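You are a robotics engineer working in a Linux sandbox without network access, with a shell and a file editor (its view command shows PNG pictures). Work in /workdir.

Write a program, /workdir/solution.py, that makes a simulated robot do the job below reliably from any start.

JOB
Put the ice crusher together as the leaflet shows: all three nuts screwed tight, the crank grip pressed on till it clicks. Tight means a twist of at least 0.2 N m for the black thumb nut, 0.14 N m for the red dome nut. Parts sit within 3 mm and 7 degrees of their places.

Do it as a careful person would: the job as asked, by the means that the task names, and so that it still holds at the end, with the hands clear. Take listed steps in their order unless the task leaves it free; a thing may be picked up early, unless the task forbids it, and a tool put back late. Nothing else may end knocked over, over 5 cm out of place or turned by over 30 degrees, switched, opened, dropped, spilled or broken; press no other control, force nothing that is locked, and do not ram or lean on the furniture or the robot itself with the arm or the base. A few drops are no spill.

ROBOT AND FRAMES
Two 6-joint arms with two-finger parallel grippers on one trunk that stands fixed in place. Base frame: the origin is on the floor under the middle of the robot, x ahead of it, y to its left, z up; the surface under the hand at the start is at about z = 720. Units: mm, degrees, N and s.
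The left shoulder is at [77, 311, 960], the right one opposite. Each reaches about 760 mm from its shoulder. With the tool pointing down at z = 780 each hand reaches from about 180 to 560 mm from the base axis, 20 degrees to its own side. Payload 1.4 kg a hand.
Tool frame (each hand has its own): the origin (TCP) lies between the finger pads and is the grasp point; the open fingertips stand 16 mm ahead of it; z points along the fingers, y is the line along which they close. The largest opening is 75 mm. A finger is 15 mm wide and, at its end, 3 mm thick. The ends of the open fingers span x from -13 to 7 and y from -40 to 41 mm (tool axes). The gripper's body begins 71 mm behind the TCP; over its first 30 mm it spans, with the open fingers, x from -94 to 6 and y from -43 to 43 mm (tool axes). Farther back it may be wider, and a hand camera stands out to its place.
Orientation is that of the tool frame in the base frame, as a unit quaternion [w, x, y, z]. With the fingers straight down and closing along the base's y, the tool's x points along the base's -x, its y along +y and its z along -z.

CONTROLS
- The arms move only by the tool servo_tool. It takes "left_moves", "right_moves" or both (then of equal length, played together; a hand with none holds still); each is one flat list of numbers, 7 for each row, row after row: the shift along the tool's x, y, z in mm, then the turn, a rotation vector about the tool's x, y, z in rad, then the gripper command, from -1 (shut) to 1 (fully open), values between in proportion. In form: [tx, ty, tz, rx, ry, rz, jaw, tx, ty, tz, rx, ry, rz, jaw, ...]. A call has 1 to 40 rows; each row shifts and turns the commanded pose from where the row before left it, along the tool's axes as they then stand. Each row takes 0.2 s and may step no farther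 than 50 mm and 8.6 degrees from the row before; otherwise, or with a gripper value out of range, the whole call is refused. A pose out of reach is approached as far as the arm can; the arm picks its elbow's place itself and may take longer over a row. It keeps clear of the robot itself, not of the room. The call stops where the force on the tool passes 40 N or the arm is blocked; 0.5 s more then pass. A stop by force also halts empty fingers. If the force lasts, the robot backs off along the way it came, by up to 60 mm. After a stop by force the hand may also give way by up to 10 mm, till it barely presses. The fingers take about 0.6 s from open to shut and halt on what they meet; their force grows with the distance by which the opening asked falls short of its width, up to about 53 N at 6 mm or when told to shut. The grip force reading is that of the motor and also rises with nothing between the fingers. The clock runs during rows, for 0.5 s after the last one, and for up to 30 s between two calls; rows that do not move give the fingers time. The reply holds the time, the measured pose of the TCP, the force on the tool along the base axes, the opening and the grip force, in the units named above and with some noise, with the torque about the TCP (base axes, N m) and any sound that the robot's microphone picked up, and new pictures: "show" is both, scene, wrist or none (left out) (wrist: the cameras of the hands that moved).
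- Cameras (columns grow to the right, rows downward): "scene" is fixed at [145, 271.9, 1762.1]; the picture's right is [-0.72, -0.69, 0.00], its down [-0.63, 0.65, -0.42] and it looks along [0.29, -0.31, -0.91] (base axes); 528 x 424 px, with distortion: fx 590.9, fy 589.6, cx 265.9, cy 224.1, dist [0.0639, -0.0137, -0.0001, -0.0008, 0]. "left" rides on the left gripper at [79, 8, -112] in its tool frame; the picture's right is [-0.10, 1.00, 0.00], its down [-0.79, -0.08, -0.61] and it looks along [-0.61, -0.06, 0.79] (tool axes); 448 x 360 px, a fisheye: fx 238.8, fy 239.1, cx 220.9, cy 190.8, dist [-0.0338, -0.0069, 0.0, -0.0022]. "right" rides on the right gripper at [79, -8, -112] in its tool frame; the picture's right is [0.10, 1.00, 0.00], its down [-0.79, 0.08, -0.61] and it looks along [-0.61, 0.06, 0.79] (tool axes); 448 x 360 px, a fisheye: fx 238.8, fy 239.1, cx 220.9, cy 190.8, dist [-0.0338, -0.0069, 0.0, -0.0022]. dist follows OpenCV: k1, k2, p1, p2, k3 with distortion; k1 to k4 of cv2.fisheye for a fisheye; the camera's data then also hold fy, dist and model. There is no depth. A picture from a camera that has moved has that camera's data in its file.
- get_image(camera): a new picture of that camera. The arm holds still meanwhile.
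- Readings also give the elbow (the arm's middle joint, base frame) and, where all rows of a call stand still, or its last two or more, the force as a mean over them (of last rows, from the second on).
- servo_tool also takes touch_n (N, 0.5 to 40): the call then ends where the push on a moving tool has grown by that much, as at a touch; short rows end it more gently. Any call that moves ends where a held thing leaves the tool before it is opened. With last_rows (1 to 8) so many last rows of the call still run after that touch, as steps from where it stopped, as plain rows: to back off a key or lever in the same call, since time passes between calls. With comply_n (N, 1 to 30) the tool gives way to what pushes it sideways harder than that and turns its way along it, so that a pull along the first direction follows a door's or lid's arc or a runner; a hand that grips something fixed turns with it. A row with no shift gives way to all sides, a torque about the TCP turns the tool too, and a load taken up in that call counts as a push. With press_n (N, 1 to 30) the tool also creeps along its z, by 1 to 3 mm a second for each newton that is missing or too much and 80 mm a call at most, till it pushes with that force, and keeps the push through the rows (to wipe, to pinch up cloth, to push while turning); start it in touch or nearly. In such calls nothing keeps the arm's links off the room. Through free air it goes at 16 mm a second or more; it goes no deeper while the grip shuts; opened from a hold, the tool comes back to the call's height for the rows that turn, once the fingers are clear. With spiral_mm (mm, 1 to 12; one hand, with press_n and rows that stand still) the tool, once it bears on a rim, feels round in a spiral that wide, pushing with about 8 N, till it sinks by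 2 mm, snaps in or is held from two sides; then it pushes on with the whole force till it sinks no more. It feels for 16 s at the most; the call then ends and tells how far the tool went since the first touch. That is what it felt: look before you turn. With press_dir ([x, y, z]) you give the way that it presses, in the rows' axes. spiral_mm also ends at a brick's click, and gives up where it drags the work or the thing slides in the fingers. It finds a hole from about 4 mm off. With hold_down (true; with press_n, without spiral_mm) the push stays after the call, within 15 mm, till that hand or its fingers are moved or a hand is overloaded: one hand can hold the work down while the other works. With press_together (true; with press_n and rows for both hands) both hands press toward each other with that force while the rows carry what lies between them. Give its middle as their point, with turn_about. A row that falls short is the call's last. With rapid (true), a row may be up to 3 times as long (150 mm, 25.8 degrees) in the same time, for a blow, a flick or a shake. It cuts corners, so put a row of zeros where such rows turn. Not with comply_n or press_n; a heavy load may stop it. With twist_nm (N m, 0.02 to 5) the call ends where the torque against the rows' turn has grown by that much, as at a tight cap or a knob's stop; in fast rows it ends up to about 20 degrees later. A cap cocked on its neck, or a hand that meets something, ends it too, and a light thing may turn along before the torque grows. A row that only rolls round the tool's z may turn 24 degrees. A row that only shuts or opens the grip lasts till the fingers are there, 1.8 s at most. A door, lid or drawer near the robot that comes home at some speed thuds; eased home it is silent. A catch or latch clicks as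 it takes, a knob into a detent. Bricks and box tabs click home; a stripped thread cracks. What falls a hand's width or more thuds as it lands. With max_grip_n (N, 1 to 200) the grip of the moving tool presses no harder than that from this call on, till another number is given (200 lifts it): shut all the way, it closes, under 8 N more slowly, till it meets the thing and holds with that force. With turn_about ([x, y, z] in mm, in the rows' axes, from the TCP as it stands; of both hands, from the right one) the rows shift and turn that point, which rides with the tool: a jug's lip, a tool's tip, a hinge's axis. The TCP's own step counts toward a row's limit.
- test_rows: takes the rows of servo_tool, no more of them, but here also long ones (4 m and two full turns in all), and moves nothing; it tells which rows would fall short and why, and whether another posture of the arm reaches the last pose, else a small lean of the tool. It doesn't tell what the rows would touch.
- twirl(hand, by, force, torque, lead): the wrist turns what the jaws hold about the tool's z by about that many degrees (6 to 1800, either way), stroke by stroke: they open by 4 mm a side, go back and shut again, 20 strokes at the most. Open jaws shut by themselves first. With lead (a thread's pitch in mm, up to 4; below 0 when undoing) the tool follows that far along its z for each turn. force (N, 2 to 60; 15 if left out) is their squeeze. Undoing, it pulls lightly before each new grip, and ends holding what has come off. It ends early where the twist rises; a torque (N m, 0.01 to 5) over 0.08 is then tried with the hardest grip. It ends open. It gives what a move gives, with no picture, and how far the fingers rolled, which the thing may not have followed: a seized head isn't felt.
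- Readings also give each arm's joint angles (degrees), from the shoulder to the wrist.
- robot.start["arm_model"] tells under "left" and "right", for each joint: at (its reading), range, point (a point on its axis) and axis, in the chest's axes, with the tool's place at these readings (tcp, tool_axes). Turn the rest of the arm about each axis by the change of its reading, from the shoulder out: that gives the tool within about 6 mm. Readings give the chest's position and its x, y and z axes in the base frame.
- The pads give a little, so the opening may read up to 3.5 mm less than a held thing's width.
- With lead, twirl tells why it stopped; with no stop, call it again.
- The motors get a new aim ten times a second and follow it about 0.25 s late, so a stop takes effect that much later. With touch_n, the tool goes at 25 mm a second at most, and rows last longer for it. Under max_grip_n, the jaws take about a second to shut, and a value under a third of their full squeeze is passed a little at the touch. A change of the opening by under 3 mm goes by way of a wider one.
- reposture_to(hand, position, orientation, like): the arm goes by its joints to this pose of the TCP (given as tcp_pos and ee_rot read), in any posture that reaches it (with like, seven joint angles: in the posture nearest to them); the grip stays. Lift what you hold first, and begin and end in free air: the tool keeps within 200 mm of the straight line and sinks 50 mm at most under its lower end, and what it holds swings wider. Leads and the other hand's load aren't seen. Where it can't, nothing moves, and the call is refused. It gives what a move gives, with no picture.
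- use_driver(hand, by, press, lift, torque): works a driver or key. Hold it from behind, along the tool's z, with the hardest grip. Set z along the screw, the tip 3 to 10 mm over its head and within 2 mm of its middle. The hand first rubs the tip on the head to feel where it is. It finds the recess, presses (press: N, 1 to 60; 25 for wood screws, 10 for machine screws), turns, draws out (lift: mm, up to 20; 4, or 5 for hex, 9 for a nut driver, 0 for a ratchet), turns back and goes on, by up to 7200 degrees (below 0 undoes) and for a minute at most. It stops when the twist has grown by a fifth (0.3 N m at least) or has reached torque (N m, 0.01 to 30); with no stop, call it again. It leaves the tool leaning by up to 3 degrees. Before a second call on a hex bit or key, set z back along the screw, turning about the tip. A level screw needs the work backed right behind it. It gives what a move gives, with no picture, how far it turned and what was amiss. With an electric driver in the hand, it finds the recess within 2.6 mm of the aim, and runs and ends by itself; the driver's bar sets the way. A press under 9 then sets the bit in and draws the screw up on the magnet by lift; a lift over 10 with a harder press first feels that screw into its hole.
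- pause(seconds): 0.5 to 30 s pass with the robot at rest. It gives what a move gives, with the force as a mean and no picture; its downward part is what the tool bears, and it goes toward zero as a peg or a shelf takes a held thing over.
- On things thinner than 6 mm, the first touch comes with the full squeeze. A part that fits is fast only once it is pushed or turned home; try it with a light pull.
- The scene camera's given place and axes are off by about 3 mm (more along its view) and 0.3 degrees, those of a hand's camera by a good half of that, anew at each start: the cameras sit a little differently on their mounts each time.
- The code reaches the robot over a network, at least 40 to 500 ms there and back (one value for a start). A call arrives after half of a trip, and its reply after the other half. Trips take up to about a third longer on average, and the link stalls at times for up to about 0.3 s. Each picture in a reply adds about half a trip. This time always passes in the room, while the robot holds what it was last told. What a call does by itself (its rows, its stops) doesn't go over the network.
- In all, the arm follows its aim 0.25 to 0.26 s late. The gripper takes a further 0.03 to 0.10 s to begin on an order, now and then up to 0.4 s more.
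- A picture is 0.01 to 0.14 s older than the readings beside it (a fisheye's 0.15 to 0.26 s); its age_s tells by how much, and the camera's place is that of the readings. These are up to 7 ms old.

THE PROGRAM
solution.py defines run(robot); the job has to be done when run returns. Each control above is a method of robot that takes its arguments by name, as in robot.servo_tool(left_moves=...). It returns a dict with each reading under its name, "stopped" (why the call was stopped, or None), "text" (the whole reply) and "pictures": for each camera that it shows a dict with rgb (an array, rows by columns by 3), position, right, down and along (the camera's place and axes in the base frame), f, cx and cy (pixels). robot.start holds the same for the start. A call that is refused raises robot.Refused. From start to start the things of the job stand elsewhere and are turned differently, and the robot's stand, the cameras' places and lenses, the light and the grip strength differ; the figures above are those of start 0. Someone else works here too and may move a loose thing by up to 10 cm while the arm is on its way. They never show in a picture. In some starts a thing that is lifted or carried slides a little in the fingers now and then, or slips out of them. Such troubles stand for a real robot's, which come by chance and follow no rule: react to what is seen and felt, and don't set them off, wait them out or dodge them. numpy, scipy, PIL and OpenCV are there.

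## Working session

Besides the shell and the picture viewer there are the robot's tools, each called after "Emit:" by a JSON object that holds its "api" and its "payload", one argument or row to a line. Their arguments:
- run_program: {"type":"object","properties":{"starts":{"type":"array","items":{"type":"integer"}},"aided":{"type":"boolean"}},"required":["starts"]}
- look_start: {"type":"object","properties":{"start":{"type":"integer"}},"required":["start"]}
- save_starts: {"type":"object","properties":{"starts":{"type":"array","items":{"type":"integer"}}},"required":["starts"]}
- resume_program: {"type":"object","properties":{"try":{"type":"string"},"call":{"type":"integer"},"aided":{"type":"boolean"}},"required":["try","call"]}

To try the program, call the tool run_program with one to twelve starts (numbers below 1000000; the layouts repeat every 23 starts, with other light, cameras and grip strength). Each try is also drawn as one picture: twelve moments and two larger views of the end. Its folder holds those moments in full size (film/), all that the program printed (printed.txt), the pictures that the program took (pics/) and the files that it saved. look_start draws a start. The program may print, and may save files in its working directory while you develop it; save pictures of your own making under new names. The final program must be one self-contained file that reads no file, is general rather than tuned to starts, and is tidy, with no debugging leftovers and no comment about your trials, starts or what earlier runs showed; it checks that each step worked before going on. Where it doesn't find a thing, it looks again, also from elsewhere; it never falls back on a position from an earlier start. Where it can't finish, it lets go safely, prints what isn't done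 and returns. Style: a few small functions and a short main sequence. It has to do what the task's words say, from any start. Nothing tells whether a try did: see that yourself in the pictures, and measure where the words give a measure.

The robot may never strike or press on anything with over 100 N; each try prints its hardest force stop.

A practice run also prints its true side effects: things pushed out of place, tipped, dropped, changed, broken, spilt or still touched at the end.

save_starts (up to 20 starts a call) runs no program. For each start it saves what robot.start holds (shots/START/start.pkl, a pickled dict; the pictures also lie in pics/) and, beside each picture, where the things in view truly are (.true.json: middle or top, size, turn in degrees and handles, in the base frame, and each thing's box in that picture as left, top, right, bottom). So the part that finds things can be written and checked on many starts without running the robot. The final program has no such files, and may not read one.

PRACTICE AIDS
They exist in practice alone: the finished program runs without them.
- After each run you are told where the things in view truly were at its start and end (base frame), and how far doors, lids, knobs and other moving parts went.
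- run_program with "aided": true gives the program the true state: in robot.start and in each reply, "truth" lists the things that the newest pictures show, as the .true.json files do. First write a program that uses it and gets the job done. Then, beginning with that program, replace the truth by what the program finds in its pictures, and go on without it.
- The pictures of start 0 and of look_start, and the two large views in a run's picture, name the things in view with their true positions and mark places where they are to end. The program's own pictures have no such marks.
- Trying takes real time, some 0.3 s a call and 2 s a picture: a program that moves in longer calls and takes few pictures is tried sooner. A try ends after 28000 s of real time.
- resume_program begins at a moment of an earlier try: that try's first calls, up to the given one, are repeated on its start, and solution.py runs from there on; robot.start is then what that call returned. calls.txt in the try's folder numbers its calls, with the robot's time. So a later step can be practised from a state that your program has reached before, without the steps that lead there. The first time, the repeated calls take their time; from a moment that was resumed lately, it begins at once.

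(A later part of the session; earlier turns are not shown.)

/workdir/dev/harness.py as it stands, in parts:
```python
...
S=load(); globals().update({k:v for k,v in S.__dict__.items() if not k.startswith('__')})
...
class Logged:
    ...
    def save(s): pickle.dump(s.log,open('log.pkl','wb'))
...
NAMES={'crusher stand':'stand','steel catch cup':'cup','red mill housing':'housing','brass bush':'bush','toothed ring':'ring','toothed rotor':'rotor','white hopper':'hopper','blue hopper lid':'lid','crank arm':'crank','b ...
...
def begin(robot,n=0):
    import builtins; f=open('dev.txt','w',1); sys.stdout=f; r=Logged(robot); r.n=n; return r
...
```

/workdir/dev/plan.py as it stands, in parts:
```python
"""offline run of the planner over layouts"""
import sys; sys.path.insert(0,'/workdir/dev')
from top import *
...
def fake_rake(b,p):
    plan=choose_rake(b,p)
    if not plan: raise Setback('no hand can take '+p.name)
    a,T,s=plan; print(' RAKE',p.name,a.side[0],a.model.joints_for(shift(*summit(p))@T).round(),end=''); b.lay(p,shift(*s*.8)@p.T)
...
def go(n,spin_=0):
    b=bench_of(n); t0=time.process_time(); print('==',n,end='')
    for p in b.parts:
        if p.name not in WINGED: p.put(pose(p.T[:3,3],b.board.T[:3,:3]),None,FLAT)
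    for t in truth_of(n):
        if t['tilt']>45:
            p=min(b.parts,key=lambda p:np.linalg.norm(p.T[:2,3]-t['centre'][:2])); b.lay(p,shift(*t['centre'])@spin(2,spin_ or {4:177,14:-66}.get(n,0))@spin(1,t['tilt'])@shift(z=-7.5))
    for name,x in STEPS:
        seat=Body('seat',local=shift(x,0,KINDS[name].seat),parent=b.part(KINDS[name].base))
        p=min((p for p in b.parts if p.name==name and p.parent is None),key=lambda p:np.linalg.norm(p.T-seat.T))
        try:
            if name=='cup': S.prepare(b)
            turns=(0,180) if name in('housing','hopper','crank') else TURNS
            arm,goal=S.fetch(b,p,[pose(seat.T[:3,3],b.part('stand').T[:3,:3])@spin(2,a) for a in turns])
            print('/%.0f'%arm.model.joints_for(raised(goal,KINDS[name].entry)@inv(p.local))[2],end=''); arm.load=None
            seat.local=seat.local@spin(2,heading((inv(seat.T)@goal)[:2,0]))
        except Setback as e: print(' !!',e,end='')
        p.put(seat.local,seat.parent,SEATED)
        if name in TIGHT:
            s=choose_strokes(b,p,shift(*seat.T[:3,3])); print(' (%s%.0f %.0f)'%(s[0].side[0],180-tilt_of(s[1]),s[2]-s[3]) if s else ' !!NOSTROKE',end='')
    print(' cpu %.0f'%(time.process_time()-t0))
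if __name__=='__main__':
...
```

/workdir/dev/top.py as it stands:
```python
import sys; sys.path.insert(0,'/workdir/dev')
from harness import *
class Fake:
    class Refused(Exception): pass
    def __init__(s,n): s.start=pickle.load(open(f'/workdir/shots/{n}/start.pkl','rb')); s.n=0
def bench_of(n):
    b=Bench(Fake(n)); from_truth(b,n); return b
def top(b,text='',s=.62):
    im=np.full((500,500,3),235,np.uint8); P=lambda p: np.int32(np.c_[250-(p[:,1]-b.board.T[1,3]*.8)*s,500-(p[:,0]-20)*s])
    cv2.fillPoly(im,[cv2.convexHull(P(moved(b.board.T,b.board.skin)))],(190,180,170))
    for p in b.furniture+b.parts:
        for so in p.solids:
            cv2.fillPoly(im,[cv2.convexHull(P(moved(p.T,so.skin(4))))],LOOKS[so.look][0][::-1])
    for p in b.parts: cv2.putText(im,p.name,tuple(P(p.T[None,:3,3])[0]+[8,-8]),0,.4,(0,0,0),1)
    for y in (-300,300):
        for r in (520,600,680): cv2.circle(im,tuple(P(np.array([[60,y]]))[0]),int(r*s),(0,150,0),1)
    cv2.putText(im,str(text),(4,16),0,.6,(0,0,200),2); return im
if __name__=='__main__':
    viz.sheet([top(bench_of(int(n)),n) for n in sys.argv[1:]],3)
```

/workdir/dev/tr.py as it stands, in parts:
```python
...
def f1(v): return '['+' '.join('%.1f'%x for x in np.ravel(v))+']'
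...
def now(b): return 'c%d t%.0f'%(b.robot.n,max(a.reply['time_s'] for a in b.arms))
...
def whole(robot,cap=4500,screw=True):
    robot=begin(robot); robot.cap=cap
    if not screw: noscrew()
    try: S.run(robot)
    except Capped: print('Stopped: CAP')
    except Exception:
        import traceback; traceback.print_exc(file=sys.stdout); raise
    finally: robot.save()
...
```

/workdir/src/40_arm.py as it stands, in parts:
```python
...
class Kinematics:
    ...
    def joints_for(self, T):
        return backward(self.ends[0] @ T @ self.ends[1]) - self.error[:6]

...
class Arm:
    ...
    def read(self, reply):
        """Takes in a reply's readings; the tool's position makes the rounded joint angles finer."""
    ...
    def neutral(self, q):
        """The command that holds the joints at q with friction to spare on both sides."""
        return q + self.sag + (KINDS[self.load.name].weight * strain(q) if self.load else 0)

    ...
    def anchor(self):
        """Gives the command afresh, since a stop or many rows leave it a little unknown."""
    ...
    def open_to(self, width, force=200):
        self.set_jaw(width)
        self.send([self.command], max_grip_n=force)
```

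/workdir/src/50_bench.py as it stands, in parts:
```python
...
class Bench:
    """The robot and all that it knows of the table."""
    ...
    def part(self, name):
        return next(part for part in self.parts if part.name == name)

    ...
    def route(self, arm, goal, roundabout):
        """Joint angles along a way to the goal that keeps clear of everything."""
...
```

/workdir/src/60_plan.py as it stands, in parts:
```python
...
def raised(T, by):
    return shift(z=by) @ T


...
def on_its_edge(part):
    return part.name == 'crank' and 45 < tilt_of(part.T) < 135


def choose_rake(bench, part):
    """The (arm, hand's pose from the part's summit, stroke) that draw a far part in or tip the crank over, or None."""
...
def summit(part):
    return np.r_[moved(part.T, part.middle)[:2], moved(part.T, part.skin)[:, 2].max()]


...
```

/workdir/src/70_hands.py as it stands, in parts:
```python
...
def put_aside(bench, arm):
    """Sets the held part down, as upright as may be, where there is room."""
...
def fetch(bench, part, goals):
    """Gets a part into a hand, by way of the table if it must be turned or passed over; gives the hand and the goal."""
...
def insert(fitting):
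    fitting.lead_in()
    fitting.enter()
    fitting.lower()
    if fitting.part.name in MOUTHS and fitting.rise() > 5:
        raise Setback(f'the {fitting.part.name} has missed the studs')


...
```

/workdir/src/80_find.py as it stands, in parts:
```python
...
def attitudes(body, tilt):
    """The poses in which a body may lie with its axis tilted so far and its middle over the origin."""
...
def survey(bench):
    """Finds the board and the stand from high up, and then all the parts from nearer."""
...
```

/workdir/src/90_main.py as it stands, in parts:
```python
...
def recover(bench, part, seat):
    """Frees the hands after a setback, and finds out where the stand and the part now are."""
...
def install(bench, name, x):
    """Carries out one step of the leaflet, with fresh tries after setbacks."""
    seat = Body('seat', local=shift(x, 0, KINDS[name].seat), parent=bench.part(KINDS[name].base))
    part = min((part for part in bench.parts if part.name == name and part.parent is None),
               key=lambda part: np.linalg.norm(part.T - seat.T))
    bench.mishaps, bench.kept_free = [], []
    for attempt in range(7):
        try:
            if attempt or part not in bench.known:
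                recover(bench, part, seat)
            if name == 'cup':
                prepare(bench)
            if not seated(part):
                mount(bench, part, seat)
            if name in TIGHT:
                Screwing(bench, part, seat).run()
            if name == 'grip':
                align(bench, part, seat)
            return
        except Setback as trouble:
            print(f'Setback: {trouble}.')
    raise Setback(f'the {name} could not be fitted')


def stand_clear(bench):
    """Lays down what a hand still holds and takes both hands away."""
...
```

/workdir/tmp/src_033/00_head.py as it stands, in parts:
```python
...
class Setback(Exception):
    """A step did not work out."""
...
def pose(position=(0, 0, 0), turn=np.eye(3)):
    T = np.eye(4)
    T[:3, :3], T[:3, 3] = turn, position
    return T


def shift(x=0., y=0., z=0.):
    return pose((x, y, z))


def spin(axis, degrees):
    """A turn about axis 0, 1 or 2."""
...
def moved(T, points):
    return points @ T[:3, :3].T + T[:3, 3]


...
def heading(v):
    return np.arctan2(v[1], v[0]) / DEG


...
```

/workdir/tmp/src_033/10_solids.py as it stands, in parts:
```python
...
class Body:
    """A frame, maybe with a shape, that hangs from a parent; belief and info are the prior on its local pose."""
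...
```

```bash
cd /workdir; cat > dev/plan_fall.py <<'E'
import sys; sys.path.insert(0,'/workdir/dev')
from plan import *
def fake_rake2(b,p):
    if not on_its_edge(p): return fake_rake(b,p)
    plan=choose_rake(b,p)
    if not plan: raise Setback('no topple')
    a,T,s=plan; print(' TOPPLE',a.side[0],a.model.joints_for(shift(*summit(p))@T).round(),end=''); b.lay(p,shift(*p.T[:2,3],729)@spin(2,heading(p.T[:2,0])))
S.rake=fake_rake2
def one(n,name,tilt,k):
    b=bench_of(n); t0=time.process_time(); print('==',n,name,tilt,k,end='')
    for p in b.parts:
        if p.name not in WINGED: p.put(pose(p.T[:3,3],b.board.T[:3,:3]),None,FLAT)
    p=b.part(name); A=attitudes(p,tilt); c=moved(p.T,p.middle); b.lay(p,shift(*c[:2],729)@A[k*len(A)//4])
    st=b.part('stand')
    for q,(nm,x) in zip(b.parts[1:],STEPS):
        if q is p: break
        q.put(shift(x,0,KINDS[nm].seat),b.part(KINDS[nm].base),SEATED)
    seat=st.T@shift(0,0,{'housing':90,'crank':196,'cup':16}[name])
    try: S.fetch(b,p,[seat@spin(2,a) for a in (TURNS if name=='cup' else (0,180))])
    except Setback as e: print(' !!',e,end='')
    print(' cpu %.0f'%(time.process_time()-t0),flush=True)
for n in map(int,sys.argv[1:]):
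    for name,tilt,ks in (('housing',108,range(4)),('crank',90,range(2)),('crank',180,range(2)),('cup',180,[0])):
        for k in ks: one(n,name,tilt,k)
E
timeout 550 python3 dev/plan_fall.py 2 > tmp/o1 2>&1 & timeout 550 python3 dev/plan_fall.py 13; wait; cat tmp/o1
```

```text
== 13 housing 108 0 housing:l108 J3 68 DOWN [423 207 763] tilt 90 housing:r32 J3 66 DOWN [417 146 729] tilt 0 housing:r42 J3 72 cpu 4
== 13 housing 108 1 housing:l123 J3 80 DOWN [423 207 763] tilt 90 housing:r32 J3 66 DOWN [417 146 729] tilt 0 housing:r42 J3 72 cpu 3
== 13 housing 108 2 housing:l63 J3 70 DOWN [439 146 729] tilt 0 housing:r42 J3 75 cpu 2
== 13 housing 108 3 housing:l78 J3 106 DOWN [500 130 763] tilt 90 housing:l32 J3 148 DOWN [439 146 729] tilt 0 housing:r42 J3 72 cpu 3
== 13 crank 90 0 TOPPLE r [38. 45. 95. 25.  1. -5.] crank:r30 J3 115 DOWN [367 34 729] tilt 0 crank:r42 J3 98 cpu 3
== 13 crank 90 1 TOPPLE r [ 38.  40. 109.   0.  -0.   0.] crank:r42 J3 131 cpu 1
== 13 crank 180 0 crank:l138 J3 113 DOWN [400 51 800] tilt 90 TOPPLE l [-40.  37.  95.  34.   1.  -4.] crank:r42 J3 111 cpu 3
== 13 crank 180 1 crank:l135 J3 70 DOWN [415 58 776] tilt 90 TOPPLE l [-39.  42.  92.  31.   1.  -5.] crank:r42 J3 82 cpu 4
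== 13 cup 180 0 cup:l128 J3 94 DOWN [408 61 758] tilt 90 cup:l48 J3 99 DOWN [417 94 729] tilt 0 cup:r30 J3 80 cpu 6
== 2 housing 108 0 housing:l78 J3 89 DOWN [389 152 763] tilt 90 housing:l48 J3 157 DOWN [345 196 729] tilt 0 housing:r42 J3 83 cpu 4
== 2 housing 108 1 housing:l108 J3 78 DOWN [389 240 763] tilt 90 housing:l32 J3 135 DOWN [345 196 729] tilt 0 housing:r42 J3 83 cpu 6
== 2 housing 108 2 housing:l63 J3 83 DOWN [345 196 729] tilt 0 housing:l30 J3 143 cpu 3
== 2 housing 108 3 housing:l78 J3 123 DOWN [389 152 763] tilt 90 housing:l48 J3 157 DOWN [345 196 729] tilt 0 housing:r42 J3 83 cpu 5
== 2 crank 90 0 TOPPLE r [49. 55. 77. 34.  1. -5.] crank:l30 J3 121 cpu 1
== 2 crank 90 1 TOPPLE r [49. 48. 93.  8.  0. -1.] crank:r42 J3 119 cpu 1
== 2 crank 180 0 crank:r144 J3 62 DOWN [328 34 794] tilt 90 TOPPLE r [51. 44. 83. 38.  0. -0.] crank:r30 J3 83 cpu 4
== 2 crank 180 1 crank:l152 J3 67 DOWN [347 51 800] tilt 90 TOPPLE r [48. 39. 92. 35.  1. -3.] crank:l30 J3 105 cpu 4
== 2 cup 180 0 cup:l144 J3 97 DOWN [358 47 758] tilt 90 cup:r54 J3 107 DOWN [367 14 729] tilt 0 cup:l30 J3 117 cpu 8
```

```bash
cd /workdir; cat > dev/t_drop.py <<'E'
from tr import *
def height(name): return 0 if name=='stand' else KINDS[name].seat+height(KINDS[name].base)
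def tell_truth(b,name,tag):
    for e in b.robot.log[::-1]:
        ts=[t for t in e['rep'].get('truth') or [] if NAMES.get(t['name'])==name]
        if ts: print('TRUTH',tag,name,'c%d'%e['n'],[([int(x) for x in t['centre']],t['tilt']) for t in ts]); return
def drop(b,name,rnd):
    p=b.part(name); st=b.part('stand'); print('== 0',name,now(b),'cpu %.0f'%time.process_time())
    seat=Body('seat',local=shift({'nut':STUD,'grip':PIN}.get(name,0),0,height(name)),parent=st)
    goals=[seat.T@spin(2,a) for a in ((0,180) if name in WINGED else TURNS)]; b.mishaps=[]; dropped=False
    for attempt in range(6):
        try:
            if attempt or p not in b.known: S.recover(b,p,seat)
            arm,goal=S.fetch(b,p,goals)
            if not dropped:
                dropped=True
                path=b.route(arm,arm.model.joints_for(raised(goal,KINDS[name].clear+22)@inv(p.local)),0); k=max(2,int(len(path)*rnd.uniform(.25,.6)))
                rows=arm.rows([arm.neutral(q) for q in path[:k+3]])[:40]; rows[-4:,6]=min((arm.width+10)/37.5-1,1); arm.jaw=rows[-1,6]
                arm.read(b.robot.servo_tool(**{arm.side+'_moves':rows.ravel().tolist()})); arm.command=arm.q; print('DROP from',f1(p.T[:3,3])); arm.anchor(); arm.open_to(0); tell_truth(b,name,'fell')
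                raise Setback('dropped on purpose')
            tell_truth(b,name,'held'); S.put_aside(b,arm); print('RECOVERED',name); return
        except Setback as e: print('Setback:',e)
    tell_truth(b,name,'end'); print('FAILED',name); S.stand_clear(b)
OTHERS=['housing','hopper','lid','rotor','cup','ring','bush','grip','dome']
def drops(robot,cap=1300):
    n=int(os.getcwd().split('start')[-1]); robot=begin(robot); robot.cap=cap; rnd=np.random.default_rng(n); i=[1,2,3,6,7,8,9,10,12,13,17,18].index(n)
    try:
        b=S.Bench(robot); S.survey(b)
        for name in [OTHERS[i%9],'crank',OTHERS[(i+3+i//9)%9],OTHERS[(i+6+2*(i//9))%9]]: drop(b,name,rnd); robot.save()
    except Capped: print('Stopped: CAP')
    except Exception:
        import traceback; traceback.print_exc(file=sys.stdout)
    finally: robot.save()
E
cat > solution.py <<'E'
import sys; sys.path.insert(0,'/workdir/dev')
from t_drop import *
def run(robot): drops(robot,1100)
E
python3 -c "
import sys; sys.path.insert(0,'/workdir'); import solution"
```

```text
(no output)
```

Emit:
{"api": "run_program", "payload": {
  "starts": [1,2,3,6,7,8,9,10,12,13,17,18],
  "aided": true
}}

```text
start 1: the program ran to its end; ended at 930 s after 480 calls; force stops 0; side effects: none; picture: runs/034_start1/film.png
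truly, at the start (base frame, mm): crusher stand middle [482.0, -36.0, 803.0], turned -90.0 degrees; steel catch cup middle [333.0, 194.0, 763.0], turned 16.0 degrees; red mill housing middle [467.0, 209.0, 792.0], turned 0.0 degrees; brass bush middle [472.0, 149.0, 735.0], turned 129.0 degrees; toothed ring middle [287.0, 351.0, 739.0], turned 69.0 degrees; toothed rotor middle [529.0, 115.0, 778.0], turned 99.0 degrees; white hopper middle [467.0, -281.0, 754.0], turned 0.0 degrees; blue hopper lid middle [300.0, -187.0, 741.0], turned 19.0 degrees; crank arm middle [278.0, -45.0, 740.0], turned 154.0 degrees; black thumb nut middle [606.0, -154.0, 728.0], turned -31.0 degrees; black thumb nut middle [611.0, -36.0, 728.0], turned 95.0 degrees; red dome nut middle [391.0, -105.0, 739.0], turned -17.0 degrees; black crank grip middle [407.0, 42.0, 746.0], turned -128.0 degrees; crusher parts board middle [422.0, -36.0, 724.0], turned -90.0 degrees; teal t-shirt middle [490.0, 428.0, 734.0]
truly, at the end (base frame, mm): crusher stand middle [482.0, -36.0, 803.0], turned -90.0 degrees; steel catch cup middle [333.0, 194.0, 763.0], turned 16.0 degrees; red mill housing middle [312.0, 51.0, 792.0], turned -74.0 degrees; brass bush middle [370.0, -61.0, 735.0], turned 84.0 degrees; toothed ring middle [287.0, 351.0, 739.0], turned 69.0 degrees; toothed rotor middle [305.0, -87.0, 778.0], turned 173.0 degrees; white hopper middle [467.0, -281.0, 754.0], turned 0.0 degrees; blue hopper lid middle [300.0, -187.0, 741.0], turned 19.0 degrees; crank arm middle [397.0, 1.0, 740.0], turned 115.0 degrees; black thumb nut middle [606.0, -154.0, 728.0], turned -31.0 degrees; black thumb nut middle [611.0, -36.0, 728.0], turned 95.0 degrees; red dome nut middle [391.0, -105.0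, 739.0], turned -17.0 degrees; black crank grip middle [407.0, 42.0, 746.0], turned -128.0 degrees; crusher parts board middle [422.0, -36.0, 724.0], turned -90.0 degrees; folded teal t-shirt middle [402.0, -535.0, 749.0], turned 1.0 degrees; folded teal t-shirt middle [397.0, -517.0, 729.0], turned -1.0 degrees

start 2: the program ran to its end; ended at 819 s after 386 calls; force stops 0; side effects: none; picture: runs/034_start2/film.png
truly, at the start (base frame, mm): crusher stand middle [482.0, 14.0, 803.0], turned -90.0 degrees; steel catch cup middle [368.0, 166.0, 763.0], turned 3.0 degrees; red mill housing middle [467.0, 259.0, 792.0], turned 0.0 degrees; brass bush middle [273.0, 115.0, 735.0], turned 26.0 degrees; toothed ring middle [246.0, 271.0, 744.0], turned 2.0 degrees; toothed rotor middle [489.0, 172.0, 778.0], turned -53.0 degrees; white hopper middle [467.0, -231.0, 754.0], turned 0.0 degrees; blue hopper lid middle [299.0, -148.0, 741.0], turned -6.0 degrees; crank arm middle [375.0, 83.0, 740.0], turned -1.0 degrees; black thumb nut middle [444.0, -116.0, 736.0], turned -61.0 degrees; black thumb nut middle [380.0, -143.0, 736.0], turned 24.0 degrees; red dome nut middle [308.0, -22.0, 739.0], turned 169.0 degrees; black crank grip middle [600.0, -62.0, 737.0], turned -51.0 degrees; crusher parts board middle [422.0, 14.0, 724.0], turned -90.0 degrees; folded teal t-shirt middle [402.0, -485.0, 749.0], turned 1.0 degrees; folded teal t-shirt middle [397.0, -467.0, 729.0], turned -1.0 degrees
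truly, at the end (base frame, mm): crusher stand middle [482.0, 14.0, 803.0], turned -90.0 degrees; steel catch cup middle [371.0, -20.0, 768.0], turned -20.0 degrees; red mill housing middle [467.0, 259.0, 792.0], turned 0.0 degrees; brass bush middle [273.0, 115.0, 735.0], turned 26.0 degrees; toothed ring middle [246.0, 271.0, 744.0], turned 2.0 degrees; toothed rotor middle [489.0, 172.0, 778.0], turned -53.0 degrees; white hopper middle [454.0, -221.0, 754.0], turned 25.0 degrees; blue hopper lid middle [299.0, -148.0, 741.0], turned -6.0 degrees; crank arm middle [386.0, 15.0, 740.0], turned -54.0 degrees; black thumb nut middle [444.0, -116.0, 736.0], turned -61.0 degrees; black thumb nut middle [380.0, -143.0, 736.0], turned 24.0 degrees; red dome nut middle [308.0, -22.0, 739.0], turned 169.0 degrees; black crank grip middle [304.0, 39.0, 746.0], turned -7.0 degrees; crusher parts board middle [422.0, 14.0, 724.0], turned -90.0 degrees; teal t-shirt middle [490.0, 478.0, 734.0]

start 3: the program ran to its end; ended at 655 s after 363 calls; force stops 0; side effects: none; picture: runs/034_start3/film.png
truly, at the start (base frame, mm): crusher stand middle [457.0, -366.0, 803.0], turned -135.0 degrees; steel catch cup middle [504.0, -180.0, 763.0], turned -123.0 degrees; red mill housing middle [651.0, -273.0, 792.0], turned 142.0 degrees; brass bush middle [395.0, -280.0, 735.0], turned 68.0 degrees; toothed ring middle [509.0, -58.0, 748.0], turned 99.0 degrees; toothed rotor middle [442.0, -237.0, 778.0], turned 15.0 degrees; white hopper middle [350.0, -527.0, 754.0], turned -32.0 degrees; blue hopper lid middle [245.0, -387.0, 741.0], turned 135.0 degrees; crank arm middle [315.0, -223.0, 740.0], turned 145.0 degrees; black thumb nut middle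 [350.0, -330.0, 736.0], turned 146.0 degrees; black thumb nut middle [565.0, -469.0, 728.0], turned -65.0 degrees; red dome nut middle [178.0, -371.0, 739.0], turned 116.0 degrees; black crank grip middle [397.0, -89.0, 737.0], turned -135.0 degrees; crusher parts board middle [415.0, -324.0, 724.0], turned -135.0 degrees
truly, at the end (base frame, mm): crusher stand middle [457.0, -366.0, 803.0], turned -135.0 degrees; steel catch cup middle [504.0, -180.0, 763.0], turned -123.0 degrees; red mill housing middle [651.0, -273.0, 792.0], turned 142.0 degrees; brass bush middle [388.0, -250.0, 735.0], turned 55.0 degrees; toothed ring middle [419.0, -181.0, 748.0], turned 75.0 degrees; toothed rotor middle [442.0, -237.0, 778.0], turned 15.0 degrees; white hopper middle [350.0, -527.0, 754.0], turned -32.0 degrees; blue hopper lid middle [269.0, -362.0, 741.0], turned 92.0 degrees; crank arm middle [311.0, -258.0, 740.0], turned -136.0 degrees; black thumb nut middle [350.0, -330.0, 736.0], turned 148.0 degrees; black thumb nut middle [565.0, -469.0, 728.0], turned -65.0 degrees; red dome nut middle [343.0, -287.0, 739.0], turned 65.0 degrees; black crank grip middle [397.0, -89.0, 737.0], turned -135.0 degrees; crusher parts board middle [415.0, -324.0, 724.0], turned -135.0 degrees; leaflet middle [643.0, -606.0, 853.0], turned -137.0 degrees

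start 6: the program ran to its end; ended at 896 s after 418 calls; force stops 1, the hardest at 40 N; side effects: none; picture: runs/034_start6/film.png
truly, at the start (base frame, mm): crusher stand middle [457.0, -366.0, 803.0], turned -135.0 degrees; steel catch cup middle [548.0, -209.0, 763.0], turned -67.0 degrees; red mill housing middle [620.0, -182.0, 792.0], turned -45.0 degrees; brass bush middle [362.0, -361.0, 735.0], turned 118.0 degrees; toothed ring middle [583.0, 17.0, 739.0], turned 147.0 degrees; toothed rotor middle [615.0, -254.0, 778.0], turned 121.0 degrees; white hopper middle [273.0, -529.0, 754.0], turned -45.0 degrees; blue hopper lid middle [245.0, -387.0, 741.0], turned 135.0 degrees; crank arm middle [408.0, -157.0, 740.0], turned -96.0 degrees; black thumb nut middle [467.0, -497.0, 730.0], turned 30.0 degrees; black thumb nut middle [424.0, -281.0, 736.0], turned -138.0 degrees; red dome nut middle [210.0, -290.0, 730.0], turned -150.0 degrees; black crank grip middle [460.0, -14.0, 737.0], turned 33.0 degrees; crusher parts board middle [415.0, -324.0, 724.0], turned -135.0 degrees
truly, at the end (base frame, mm): crusher stand middle [457.0, -366.0, 803.0], turned -135.0 degrees; steel catch cup middle [548.0, -209.0, 763.0], turned -67.0 degrees; red mill housing middle [780.0, -259.0, 743.0], turned -103.0 degrees; brass bush middle [294.0, -275.0, 735.0], turned -112.0 degrees; toothed ring middle [583.0, 17.0, 739.0], turned 147.0 degrees; toothed rotor middle [478.0, -92.0, 778.0], turned -114.0 degrees; white hopper middle [273.0, -529.0, 754.0], turned -45.0 degrees; blue hopper lid middle [245.0, -387.0, 741.0], turned 135.0 degrees; crank arm middle [385.0, -217.0, 740.0], turned -135.0 degrees; black thumb nut middle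 [467.0, -497.0, 730.0], turned 29.0 degrees; black thumb nut middle [424.0, -281.0, 736.0], turned -138.0 degrees; red dome nut middle [210.0, -290.0, 730.0], turned -150.0 degrees; black crank grip middle [460.0, -14.0, 737.0], turned 33.0 degrees; crusher parts board middle [415.0, -324.0, 724.0], turned -135.0 degrees; folded teal t-shirt middle [48.0, -662.0, 749.0], turned -44.0 degrees; folded teal t-shirt middle [56.0, -646.0, 729.0], turned -46.0 degrees

start 7: the program ran to its end; ended at 1101 s after 517 calls; force stops 2, the hardest at 49 N; side effects: none; picture: runs/034_start7/film.png
truly, at the start (base frame, mm): crusher stand middle [457.0, -296.0, 803.0], turned -135.0 degrees; steel catch cup middle [585.0, -185.0, 763.0], turned 70.0 degrees; red mill housing middle [620.0, -112.0, 792.0], turned -45.0 degrees; brass bush middle [325.0, -146.0, 735.0], turned 141.0 degrees; toothed ring middle [403.0, -23.0, 745.0], turned 4.0 degrees; toothed rotor middle [603.0, -323.0, 769.0], turned 53.0 degrees; white hopper middle [273.0, -458.0, 754.0], turned -45.0 degrees; blue hopper lid middle [245.0, -317.0, 741.0], turned 135.0 degrees; crank arm middle [354.0, -113.0, 740.0], turned -47.0 degrees; black thumb nut middle [400.0, -206.0, 736.0], turned -100.0 degrees; black thumb nut middle [521.0, -410.0, 728.0], turned -84.0 degrees; red dome nut middle [350.0, -267.0, 739.0], turned -100.0 degrees; black crank grip middle [195.0, -265.0, 746.0], turned 50.0 degrees; crusher parts board middle [415.0, -253.0, 724.0], turned -135.0 degrees; leaflet middle [629.0, -498.0, 853.0], turned -137.0 degrees; folded teal t-shirt middle [48.0, -591.0, 749.0], turned -44.0 degrees
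truly, at the end (base frame, mm): crusher stand middle [458.0, -297.0, 803.0], turned -134.0 degrees; steel catch cup middle [490.0, -499.0, 747.0], turned -38.0 degrees; red mill housing middle [620.0, -112.0, 792.0], turned -44.0 degrees; brass bush middle [299.0, -136.0, 729.0], turned -138.0 degrees; toothed ring middle [403.0, -23.0, 745.0], turned 4.0 degrees; toothed rotor middle [603.0, -323.0, 769.0], turned 53.0 degrees; white hopper middle [267.0, -465.0, 754.0], turned -50.0 degrees; blue hopper lid middle [245.0, -317.0, 741.0], turned 135.0 degrees; crank arm middle [311.0, -190.0, 739.0], turned -79.0 degrees; black thumb nut middle [400.0, -206.0, 736.0], turned -100.0 degrees; black thumb nut middle [521.0, -410.0, 728.0], turned -84.0 degrees; red dome nut middle [350.0, -267.0, 739.0], turned -100.0 degrees; black crank grip middle [195.0, -265.0, 746.0], turned 50.0 degrees; crusher parts board middle [415.0, -253.0, 724.0], turned -135.0 degrees; folded teal t-shirt middle [56.0, -576.0, 729.0], turned -46.0 degrees; folded teal t-shirt middle [48.0, -591.0, 749.0], turned -44.0 degrees

start 8: the program ran to its end; ended at 1101 s after 556 calls; force stops 0; side effects: none; picture: runs/034_start8/film.png
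truly, at the start (base frame, mm): crusher stand middle [428.0, -124.0, 803.0], turned 49.0 degrees; steel catch cup middle [427.0, 130.0, 763.0], turned -144.0 degrees; red mill housing middle [590.0, -24.0, 792.0], turned 132.0 degrees; brass bush middle [393.0, 200.0, 726.0], turned 131.0 degrees; toothed ring middle [466.0, 247.0, 745.0], turned 82.0 degrees; toothed rotor middle [274.0, 15.0, 778.0], turned -156.0 degrees; white hopper middle [238.0, -281.0, 754.0], turned -45.0 degrees; blue hopper lid middle [210.0, -140.0, 741.0], turned 135.0 degrees; crank arm middle [349.0, -28.0, 740.0], turned 118.0 degrees; black thumb nut middle [360.0, -383.0, 728.0], turned -109.0 degrees; black thumb nut middle [173.0, -20.0, 728.0], turned 146.0 degrees; red dome nut middle [426.0, -258.0, 735.0], turned -160.0 degrees; black crank grip middle [568.0, -158.0, 737.0], turned 100.0 degrees; crusher parts board middle [379.0, -76.0, 724.0], turned -135.0 degrees; leaflet middle [607.0, -341.0, 853.0], turned -136.0 degrees; folded teal t-shirt middle [12.0, -415.0, 749.0], turned -44.0 degrees
truly, at the end (base frame, mm): crusher stand middle [428.0, -124.0, 803.0], turned 49.0 degrees; steel catch cup middle [427.0, 130.0, 763.0], turned -144.0 degrees; red mill housing middle [590.0, -24.0, 792.0], turned 132.0 degrees; brass bush middle [393.0, 200.0, 726.0], turned 131.0 degrees; toothed ring middle [287.0, -58.0, 748.0], turned -8.0 degrees; toothed rotor middle [274.0, 15.0, 778.0], turned -156.0 degrees; white hopper middle [268.0, -284.0, 754.0], turned -46.0 degrees; blue hopper lid middle [345.0, -118.0, 755.0], turned 166.0 degrees; crank arm middle [387.0, -49.0, 740.0], turned 60.0 degrees; black thumb nut middle [360.0, -383.0, 728.0], turned -109.0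 degrees; black thumb nut middle [173.0, -20.0, 728.0], turned 146.0 degrees; red dome nut middle [347.0, 29.0, 739.0], turned -70.0 degrees; black crank grip middle [568.0, -158.0, 737.0], turned 100.0 degrees; teal t-shirt middle [254.0, -655.0, 733.0]; folded teal t-shirt middle [12.0, -415.0, 749.0], turned -44.0 degrees; folded teal t-shirt middle [21.0, -399.0, 729.0], turned -46.0 degrees

start 9: the program ran to its end; ended at 1102 s after 455 calls; force stops 0; side effects: none; picture: runs/034_start9/film.png
truly, at the start (base frame, mm): crusher stand middle [482.0, -36.0, 803.0], turned -90.0 degrees; steel catch cup middle [397.0, 124.0, 763.0], turned 180.0 degrees; red mill housing middle [467.0, 209.0, 792.0], turned 0.0 degrees; brass bush middle [399.0, -15.0, 735.0], turned -8.0 degrees; toothed ring middle [314.0, 204.0, 748.0], turned 180.0 degrees; toothed rotor middle [346.0, 127.0, 778.0], turned 69.0 degrees; white hopper middle [467.0, -281.0, 754.0], turned 0.0 degrees; blue hopper lid middle [318.0, -121.0, 741.0], turned 22.0 degrees; crank arm middle [314.0, 18.0, 740.0], turned -100.0 degrees; black thumb nut middle [591.0, -107.0, 728.0], turned 34.0 degrees; black thumb nut middle [236.0, 39.0, 728.0], turned -57.0 degrees; red dome nut middle [276.0, -228.0, 739.0], turned -28.0 degrees; black crank grip middle [241.0, 210.0, 737.0], turned -147.0 degrees; crusher parts board middle [422.0, -36.0, 724.0], turned -90.0 degrees; folded teal t-shirt middle [402.0, -535.0, 749.0], turned 1.0 degrees; folded teal t-shirt middle [397.0, -517.0, 729.0], turned -1.0 degrees
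truly, at the end (base frame, mm): crusher stand middle [482.0, -36.0, 803.0], turned -90.0 degrees; steel catch cup middle [397.0, 124.0, 763.0], turned 180.0 degrees; red mill housing middle [499.0, 174.0, 792.0], turned -60.0 degrees; brass bush middle [442.0, -1.0, 751.0], turned -3.0 degrees; toothed ring middle [314.0, 204.0, 748.0], turned 180.0 degrees; toothed rotor middle [429.0, 51.0, 756.0], turned 121.0 degrees; white hopper middle [467.0, -281.0, 754.0], turned 0.0 degrees; blue hopper lid middle [318.0, -121.0, 741.0], turned 22.0 degrees; crank arm middle [346.0, -8.0, 740.0], turned -104.0 degrees; black thumb nut middle [591.0, -107.0, 728.0], turned 34.0 degrees; black thumb nut middle [236.0, 39.0, 728.0], turned -57.0 degrees; red dome nut middle [276.0, -228.0, 739.0], turned -28.0 degrees; black crank grip middle [241.0, 210.0, 737.0], turned -147.0 degrees; folded teal t-shirt middle [402.0, -535.0, 749.0], turned 1.0 degrees; folded teal t-shirt middle [397.0, -517.0, 729.0], turned -1.0 degrees; teal t-shirt middle [490.0, 428.0, 734.0]

start 10: the program ran to its end; ended at 839 s after 351 calls; force stops 0; side effects: none; picture: runs/034_start10/film.png
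truly, at the start (base frame, mm): crusher stand middle [482.0, 14.0, 803.0], turned -90.0 degrees; steel catch cup middle [246.0, 156.0, 758.0], turned 5.0 degrees; red mill housing middle [466.0, 233.0, 792.0], turned 165.0 degrees; brass bush middle [570.0, 135.0, 735.0], turned -30.0 degrees; toothed ring middle [263.0, 312.0, 745.0], turned 44.0 degrees; toothed rotor middle [351.0, 107.0, 778.0], turned 48.0 degrees; white hopper middle [467.0, -231.0, 754.0], turned 0.0 degrees; blue hopper lid middle [347.0, -151.0, 741.0], turned 180.0 degrees; crank arm middle [330.0, -50.0, 740.0], turned -156.0 degrees; black thumb nut middle [601.0, -123.0, 728.0], turned -20.0 degrees; black thumb nut middle [594.0, 53.0, 728.0], turned 78.0 degrees; red dome nut middle [246.0, -130.0, 730.0], turned -25.0 degrees; black crank grip middle [241.0, -220.0, 737.0], turned 77.0 degrees; crusher parts board middle [422.0, 14.0, 724.0], turned -90.0 degrees; folded teal t-shirt middle [402.0, -485.0, 749.0], turned 1.0 degrees
truly, at the end (base frame, mm): crusher stand middle [482.0, 14.0, 803.0], turned -90.0 degrees; steel catch cup middle [326.0, 196.0, 763.0], turned -150.0 degrees; red mill housing middle [466.0, 233.0, 792.0], turned 165.0 degrees; brass bush middle [570.0, 135.0, 735.0], turned -30.0 degrees; toothed ring middle [263.0, 312.0, 745.0], turned 44.0 degrees; toothed rotor middle [351.0, 107.0, 778.0], turned 48.0 degrees; white hopper middle [477.0, -193.0, 754.0], turned 58.0 degrees; blue hopper lid middle [347.0, -151.0, 741.0], turned 180.0 degrees; crank arm middle [347.0, -35.0, 740.0], turned -107.0 degrees; black thumb nut middle [601.0, -123.0, 728.0], turned -20.0 degrees; black thumb nut middle [594.0, 53.0, 728.0], turned 78.0 degrees; red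 dome nut middle [246.0, -130.0, 730.0], turned -25.0 degrees; black crank grip middle [323.0, 41.0, 746.0], turned 132.0 degrees; crusher parts board middle [422.0, 14.0, 724.0], turned -90.0 degrees; teal t-shirt middle [490.0, 478.0, 734.0]

start 12: the program ran to its end; ended at 725 s after 342 calls; force stops 0; side effects: none; picture: runs/034_start12/film.png
truly, at the start (base frame, mm): crusher stand middle [482.0, -36.0, 803.0], turned -90.0 degrees; steel catch cup middle [427.0, 132.0, 763.0], turned -92.0 degrees; red mill housing middle [467.0, 209.0, 792.0], turned 0.0 degrees; brass bush middle [246.0, -191.0, 726.0], turned -43.0 degrees; toothed ring middle [303.0, 174.0, 748.0], turned 20.0 degrees; toothed rotor middle [606.0, 20.0, 769.0], turned -176.0 degrees; white hopper middle [467.0, -281.0, 754.0], turned 0.0 degrees; blue hopper lid middle [363.0, -110.0, 741.0], turned 10.0 degrees; crank arm middle [339.0, 16.0, 740.0], turned 165.0 degrees; black thumb nut middle [320.0, -201.0, 736.0], turned -135.0 degrees; black thumb nut middle [617.0, -105.0, 728.0], turned -19.0 degrees; red dome nut middle [243.0, -37.0, 730.0], turned -144.0 degrees; black crank grip middle [276.0, -127.0, 746.0], turned 153.0 degrees; teal t-shirt middle [490.0, 428.0, 734.0]; folded teal t-shirt middle [402.0, -535.0, 749.0], turned 1.0 degrees; folded teal t-shirt middle [397.0, -517.0, 729.0], turned -1.0 degrees
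truly, at the end (base frame, mm): crusher stand middle [482.0, -36.0, 803.0], turned -90.0 degrees; steel catch cup middle [427.0, 132.0, 763.0], turned -92.0 degrees; red mill housing middle [467.0, 209.0, 792.0], turned 0.0 degrees; brass bush middle [246.0, -191.0, 726.0], turned -43.0 degrees; toothed ring middle [347.0, -88.0, 748.0], turned -17.0 degrees; toothed rotor middle [606.0, 20.0, 769.0], turned -176.0 degrees; white hopper middle [467.0, -281.0, 754.0], turned 0.0 degrees; blue hopper lid middle [323.0, 63.0, 741.0], turned 62.0 degrees; crank arm middle [407.0, -26.0, 740.0], turned 88.0 degrees; black thumb nut middle [320.0, -201.0, 736.0], turned -135.0 degrees; black thumb nut middle [617.0, -105.0, 728.0], turned -19.0 degrees; red dome nut middle [302.0, -35.0, 739.0], turned -134.0 degrees; black crank grip middle [276.0, -127.0, 746.0], turned 153.0 degrees; crusher parts board middle [422.0, -36.0, 724.0], turned -90.0 degrees; teal t-shirt middle [490.0, 428.0, 734.0]; leaflet middle [775.0, -130.0, 853.0], turned -89.0 degrees

start 13: the program ran to its end; ended at 1104 s after 478 calls; force stops 0; side effects: none; picture: runs/034_start13/film.png
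truly, at the start (base frame, mm): crusher stand middle [532.0, -36.0, 803.0], turned -90.0 degrees; steel catch cup middle [498.0, 136.0, 763.0], turned -12.0 degrees; red mill housing middle [517.0, 209.0, 792.0], turned 0.0 degrees; brass bush middle [329.0, 301.0, 726.0], turned -74.0 degrees; toothed ring middle [328.0, 90.0, 748.0], turned 104.0 degrees; toothed rotor middle [674.0, -95.0, 769.0], turned 38.0 degrees; white hopper middle [517.0, -281.0, 754.0], turned 0.0 degrees; blue hopper lid middle [397.0, -201.0, 741.0], turned 180.0 degrees; crank arm middle [400.0, -15.0, 740.0], turned 77.0 degrees; black thumb nut middle [295.0, -140.0, 728.0], turned 163.0 degrees; black thumb nut middle [588.0, 112.0, 736.0], turned 178.0 degrees; red dome nut middle [389.0, -95.0, 739.0], turned 77.0 degrees; black crank grip middle [341.0, -17.0, 746.0], turned -31.0 degrees; crusher parts board middle [472.0, -36.0, 724.0], turned -90.0 degrees
truly, at the end (base frame, mm): crusher stand middle [532.0, -36.0, 803.0], turned -90.0 degrees; steel catch cup middle [492.0, 142.0, 763.0], turned -12.0 degrees; red mill housing middle [399.0, 170.0, 792.0], turned -62.0 degrees; brass bush middle [329.0, 301.0, 726.0], turned -74.0 degrees; toothed ring middle [328.0, 90.0, 748.0], turned 104.0 degrees; toothed rotor middle [674.0, -95.0, 769.0], turned 38.0 degrees; white hopper middle [517.0, -281.0, 754.0], turned 0.0 degrees; blue hopper lid middle [397.0, -201.0, 741.0], turned 180.0 degrees; crank arm middle [488.0, 9.0, 756.0], turned 76.0 degrees; black thumb nut middle [295.0, -140.0, 728.0], turned 163.0 degrees; black thumb nut middle [588.0, 112.0, 736.0], turned 178.0 degrees; red dome nut middle [389.0, -95.0, 739.0], turned 77.0 degrees; black crank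 grip middle [341.0, -17.0, 746.0], turned -31.0 degrees; teal t-shirt middle [540.0, 428.0, 734.0]; crusher parts board middle [472.0, -36.0, 724.0], turned -90.0 degrees; folded teal t-shirt middle [452.0, -535.0, 749.0], turned 1.0 degrees

start 17: the program ran to its end; ended at 689 s after 353 calls; force stops 0; side effects: mill ring was dropped, not set down; mill hopper was dropped, not set down; mill body was dropped, not set down; picture: runs/034_start17/film.png
truly, at the start (base frame, mm): crusher stand middle [430.0, -403.0, 803.0], turned 45.0 degrees; steel catch cup middle [488.0, -192.0, 763.0], turned -122.0 degrees; red mill housing middle [657.0, -272.0, 792.0], turned -90.0 degrees; brass bush middle [466.0, -105.0, 735.0], turned 87.0 degrees; toothed ring middle [601.0, -135.0, 748.0], turned -142.0 degrees; toothed rotor middle [546.0, -465.0, 769.0], turned 17.0 degrees; white hopper middle [273.0, -529.0, 754.0], turned -45.0 degrees; blue hopper lid middle [245.0, -387.0, 741.0], turned 135.0 degrees; crank arm middle [410.0, -288.0, 740.0], turned 45.0 degrees; black thumb nut middle [389.0, -622.0, 728.0], turned 173.0 degrees; black thumb nut middle [339.0, -158.0, 728.0], turned -122.0 degrees; red dome nut middle [188.0, -351.0, 739.0], turned -106.0 degrees; black crank grip middle [240.0, -253.0, 737.0], turned -159.0 degrees; crusher parts board middle [415.0, -324.0, 724.0], turned -135.0 degrees; leaflet middle [577.0, -645.0, 853.0], turned -131.0 degrees
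truly, at the end (base frame, mm): crusher stand middle [430.0, -403.0, 803.0], turned 45.0 degrees; steel catch cup middle [488.0, -192.0, 763.0], turned -122.0 degrees; red mill housing middle [579.0, -267.0, 792.0], turned -105.0 degrees; brass bush middle [466.0, -105.0, 735.0], turned 87.0 degrees; toothed ring middle [274.0, -513.0, 748.0], turned 134.0 degrees; toothed rotor middle [557.0, -371.0, 738.0], turned -166.0 degrees; white hopper middle [321.0, -270.0, 754.0], turned 45.0 degrees; blue hopper lid middle [245.0, -387.0, 741.0], turned 135.0 degrees; crank arm middle [400.0, -324.0, 740.0], turned 42.0 degrees; black thumb nut middle [389.0, -622.0, 728.0], turned 173.0 degrees; black thumb nut middle [339.0, -158.0, 728.0], turned -122.0 degrees; red dome nut middle [188.0, -351.0, 739.0], turned -106.0 degrees; black crank grip middle [240.0, -253.0, 737.0], turned -159.0 degrees; crusher parts board middle [415.0, -324.0, 724.0], turned -135.0 degrees; teal t-shirt middle [791.0, -43.0, 734.0]; leaflet middle [577.0, -645.0, 853.0], turned -131.0 degrees

start 18: the program ran to its end; ended at 597 s after 292 calls; force stops 0; side effects: none; picture: runs/034_start18/film.png
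truly, at the start (base frame, mm): crusher stand middle [482.0, 14.0, 803.0], turned -90.0 degrees; steel catch cup middle [615.0, 58.0, 754.0], turned -111.0 degrees; red mill housing middle [467.0, 259.0, 792.0], turned 0.0 degrees; brass bush middle [360.0, 224.0, 735.0], turned 175.0 degrees; toothed ring middle [253.0, 278.0, 745.0], turned 98.0 degrees; toothed rotor middle [248.0, 135.0, 769.0], turned 22.0 degrees; white hopper middle [561.0, -159.0, 754.0], turned 0.0 degrees; blue hopper lid middle [347.0, -151.0, 741.0], turned 180.0 degrees; crank arm middle [455.0, 191.0, 740.0], turned 175.0 degrees; black thumb nut middle [582.0, 199.0, 730.0], turned 95.0 degrees; black thumb nut middle [237.0, -107.0, 728.0], turned -55.0 degrees; red dome nut middle [235.0, 26.0, 730.0], turned -73.0 degrees; black crank grip middle [361.0, 263.0, 746.0], turned -14.0 degrees; crusher parts board middle [422.0, 14.0, 724.0], turned -90.0 degrees; teal t-shirt middle [490.0, 478.0, 734.0]
truly, at the end (base frame, mm): crusher stand middle [482.0, 14.0, 803.0], turned -90.0 degrees; steel catch cup middle [615.0, 58.0, 754.0], turned -111.0 degrees; red mill housing middle [343.0, -166.0, 792.0], turned -45.0 degrees; brass bush middle [302.0, 65.0, 735.0], turned 172.0 degrees; toothed ring middle [253.0, 278.0, 745.0], turned 98.0 degrees; toothed rotor middle [248.0, 135.0, 769.0], turned 22.0 degrees; white hopper middle [455.0, 222.0, 754.0], turned 58.0 degrees; blue hopper lid middle [322.0, -36.0, 741.0], turned -158.0 degrees; crank arm middle [346.0, 66.0, 740.0], turned 92.0 degrees; black thumb nut middle [582.0, 199.0, 730.0], turned 95.0 degrees; black thumb nut middle [237.0, -107.0, 728.0], turned -55.0 degrees; red dome nut middle [235.0, 26.0, 730.0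], turned -73.0 degrees; black crank grip middle [361.0, 263.0, 746.0], turned -14.0 degrees; crusher parts board middle [422.0, 14.0, 724.0], turned -90.0 degrees; teal t-shirt middle [490.0, 478.0, 734.0]; leaflet middle [785.0, 15.0, 853.0], turned -86.0 degrees
```

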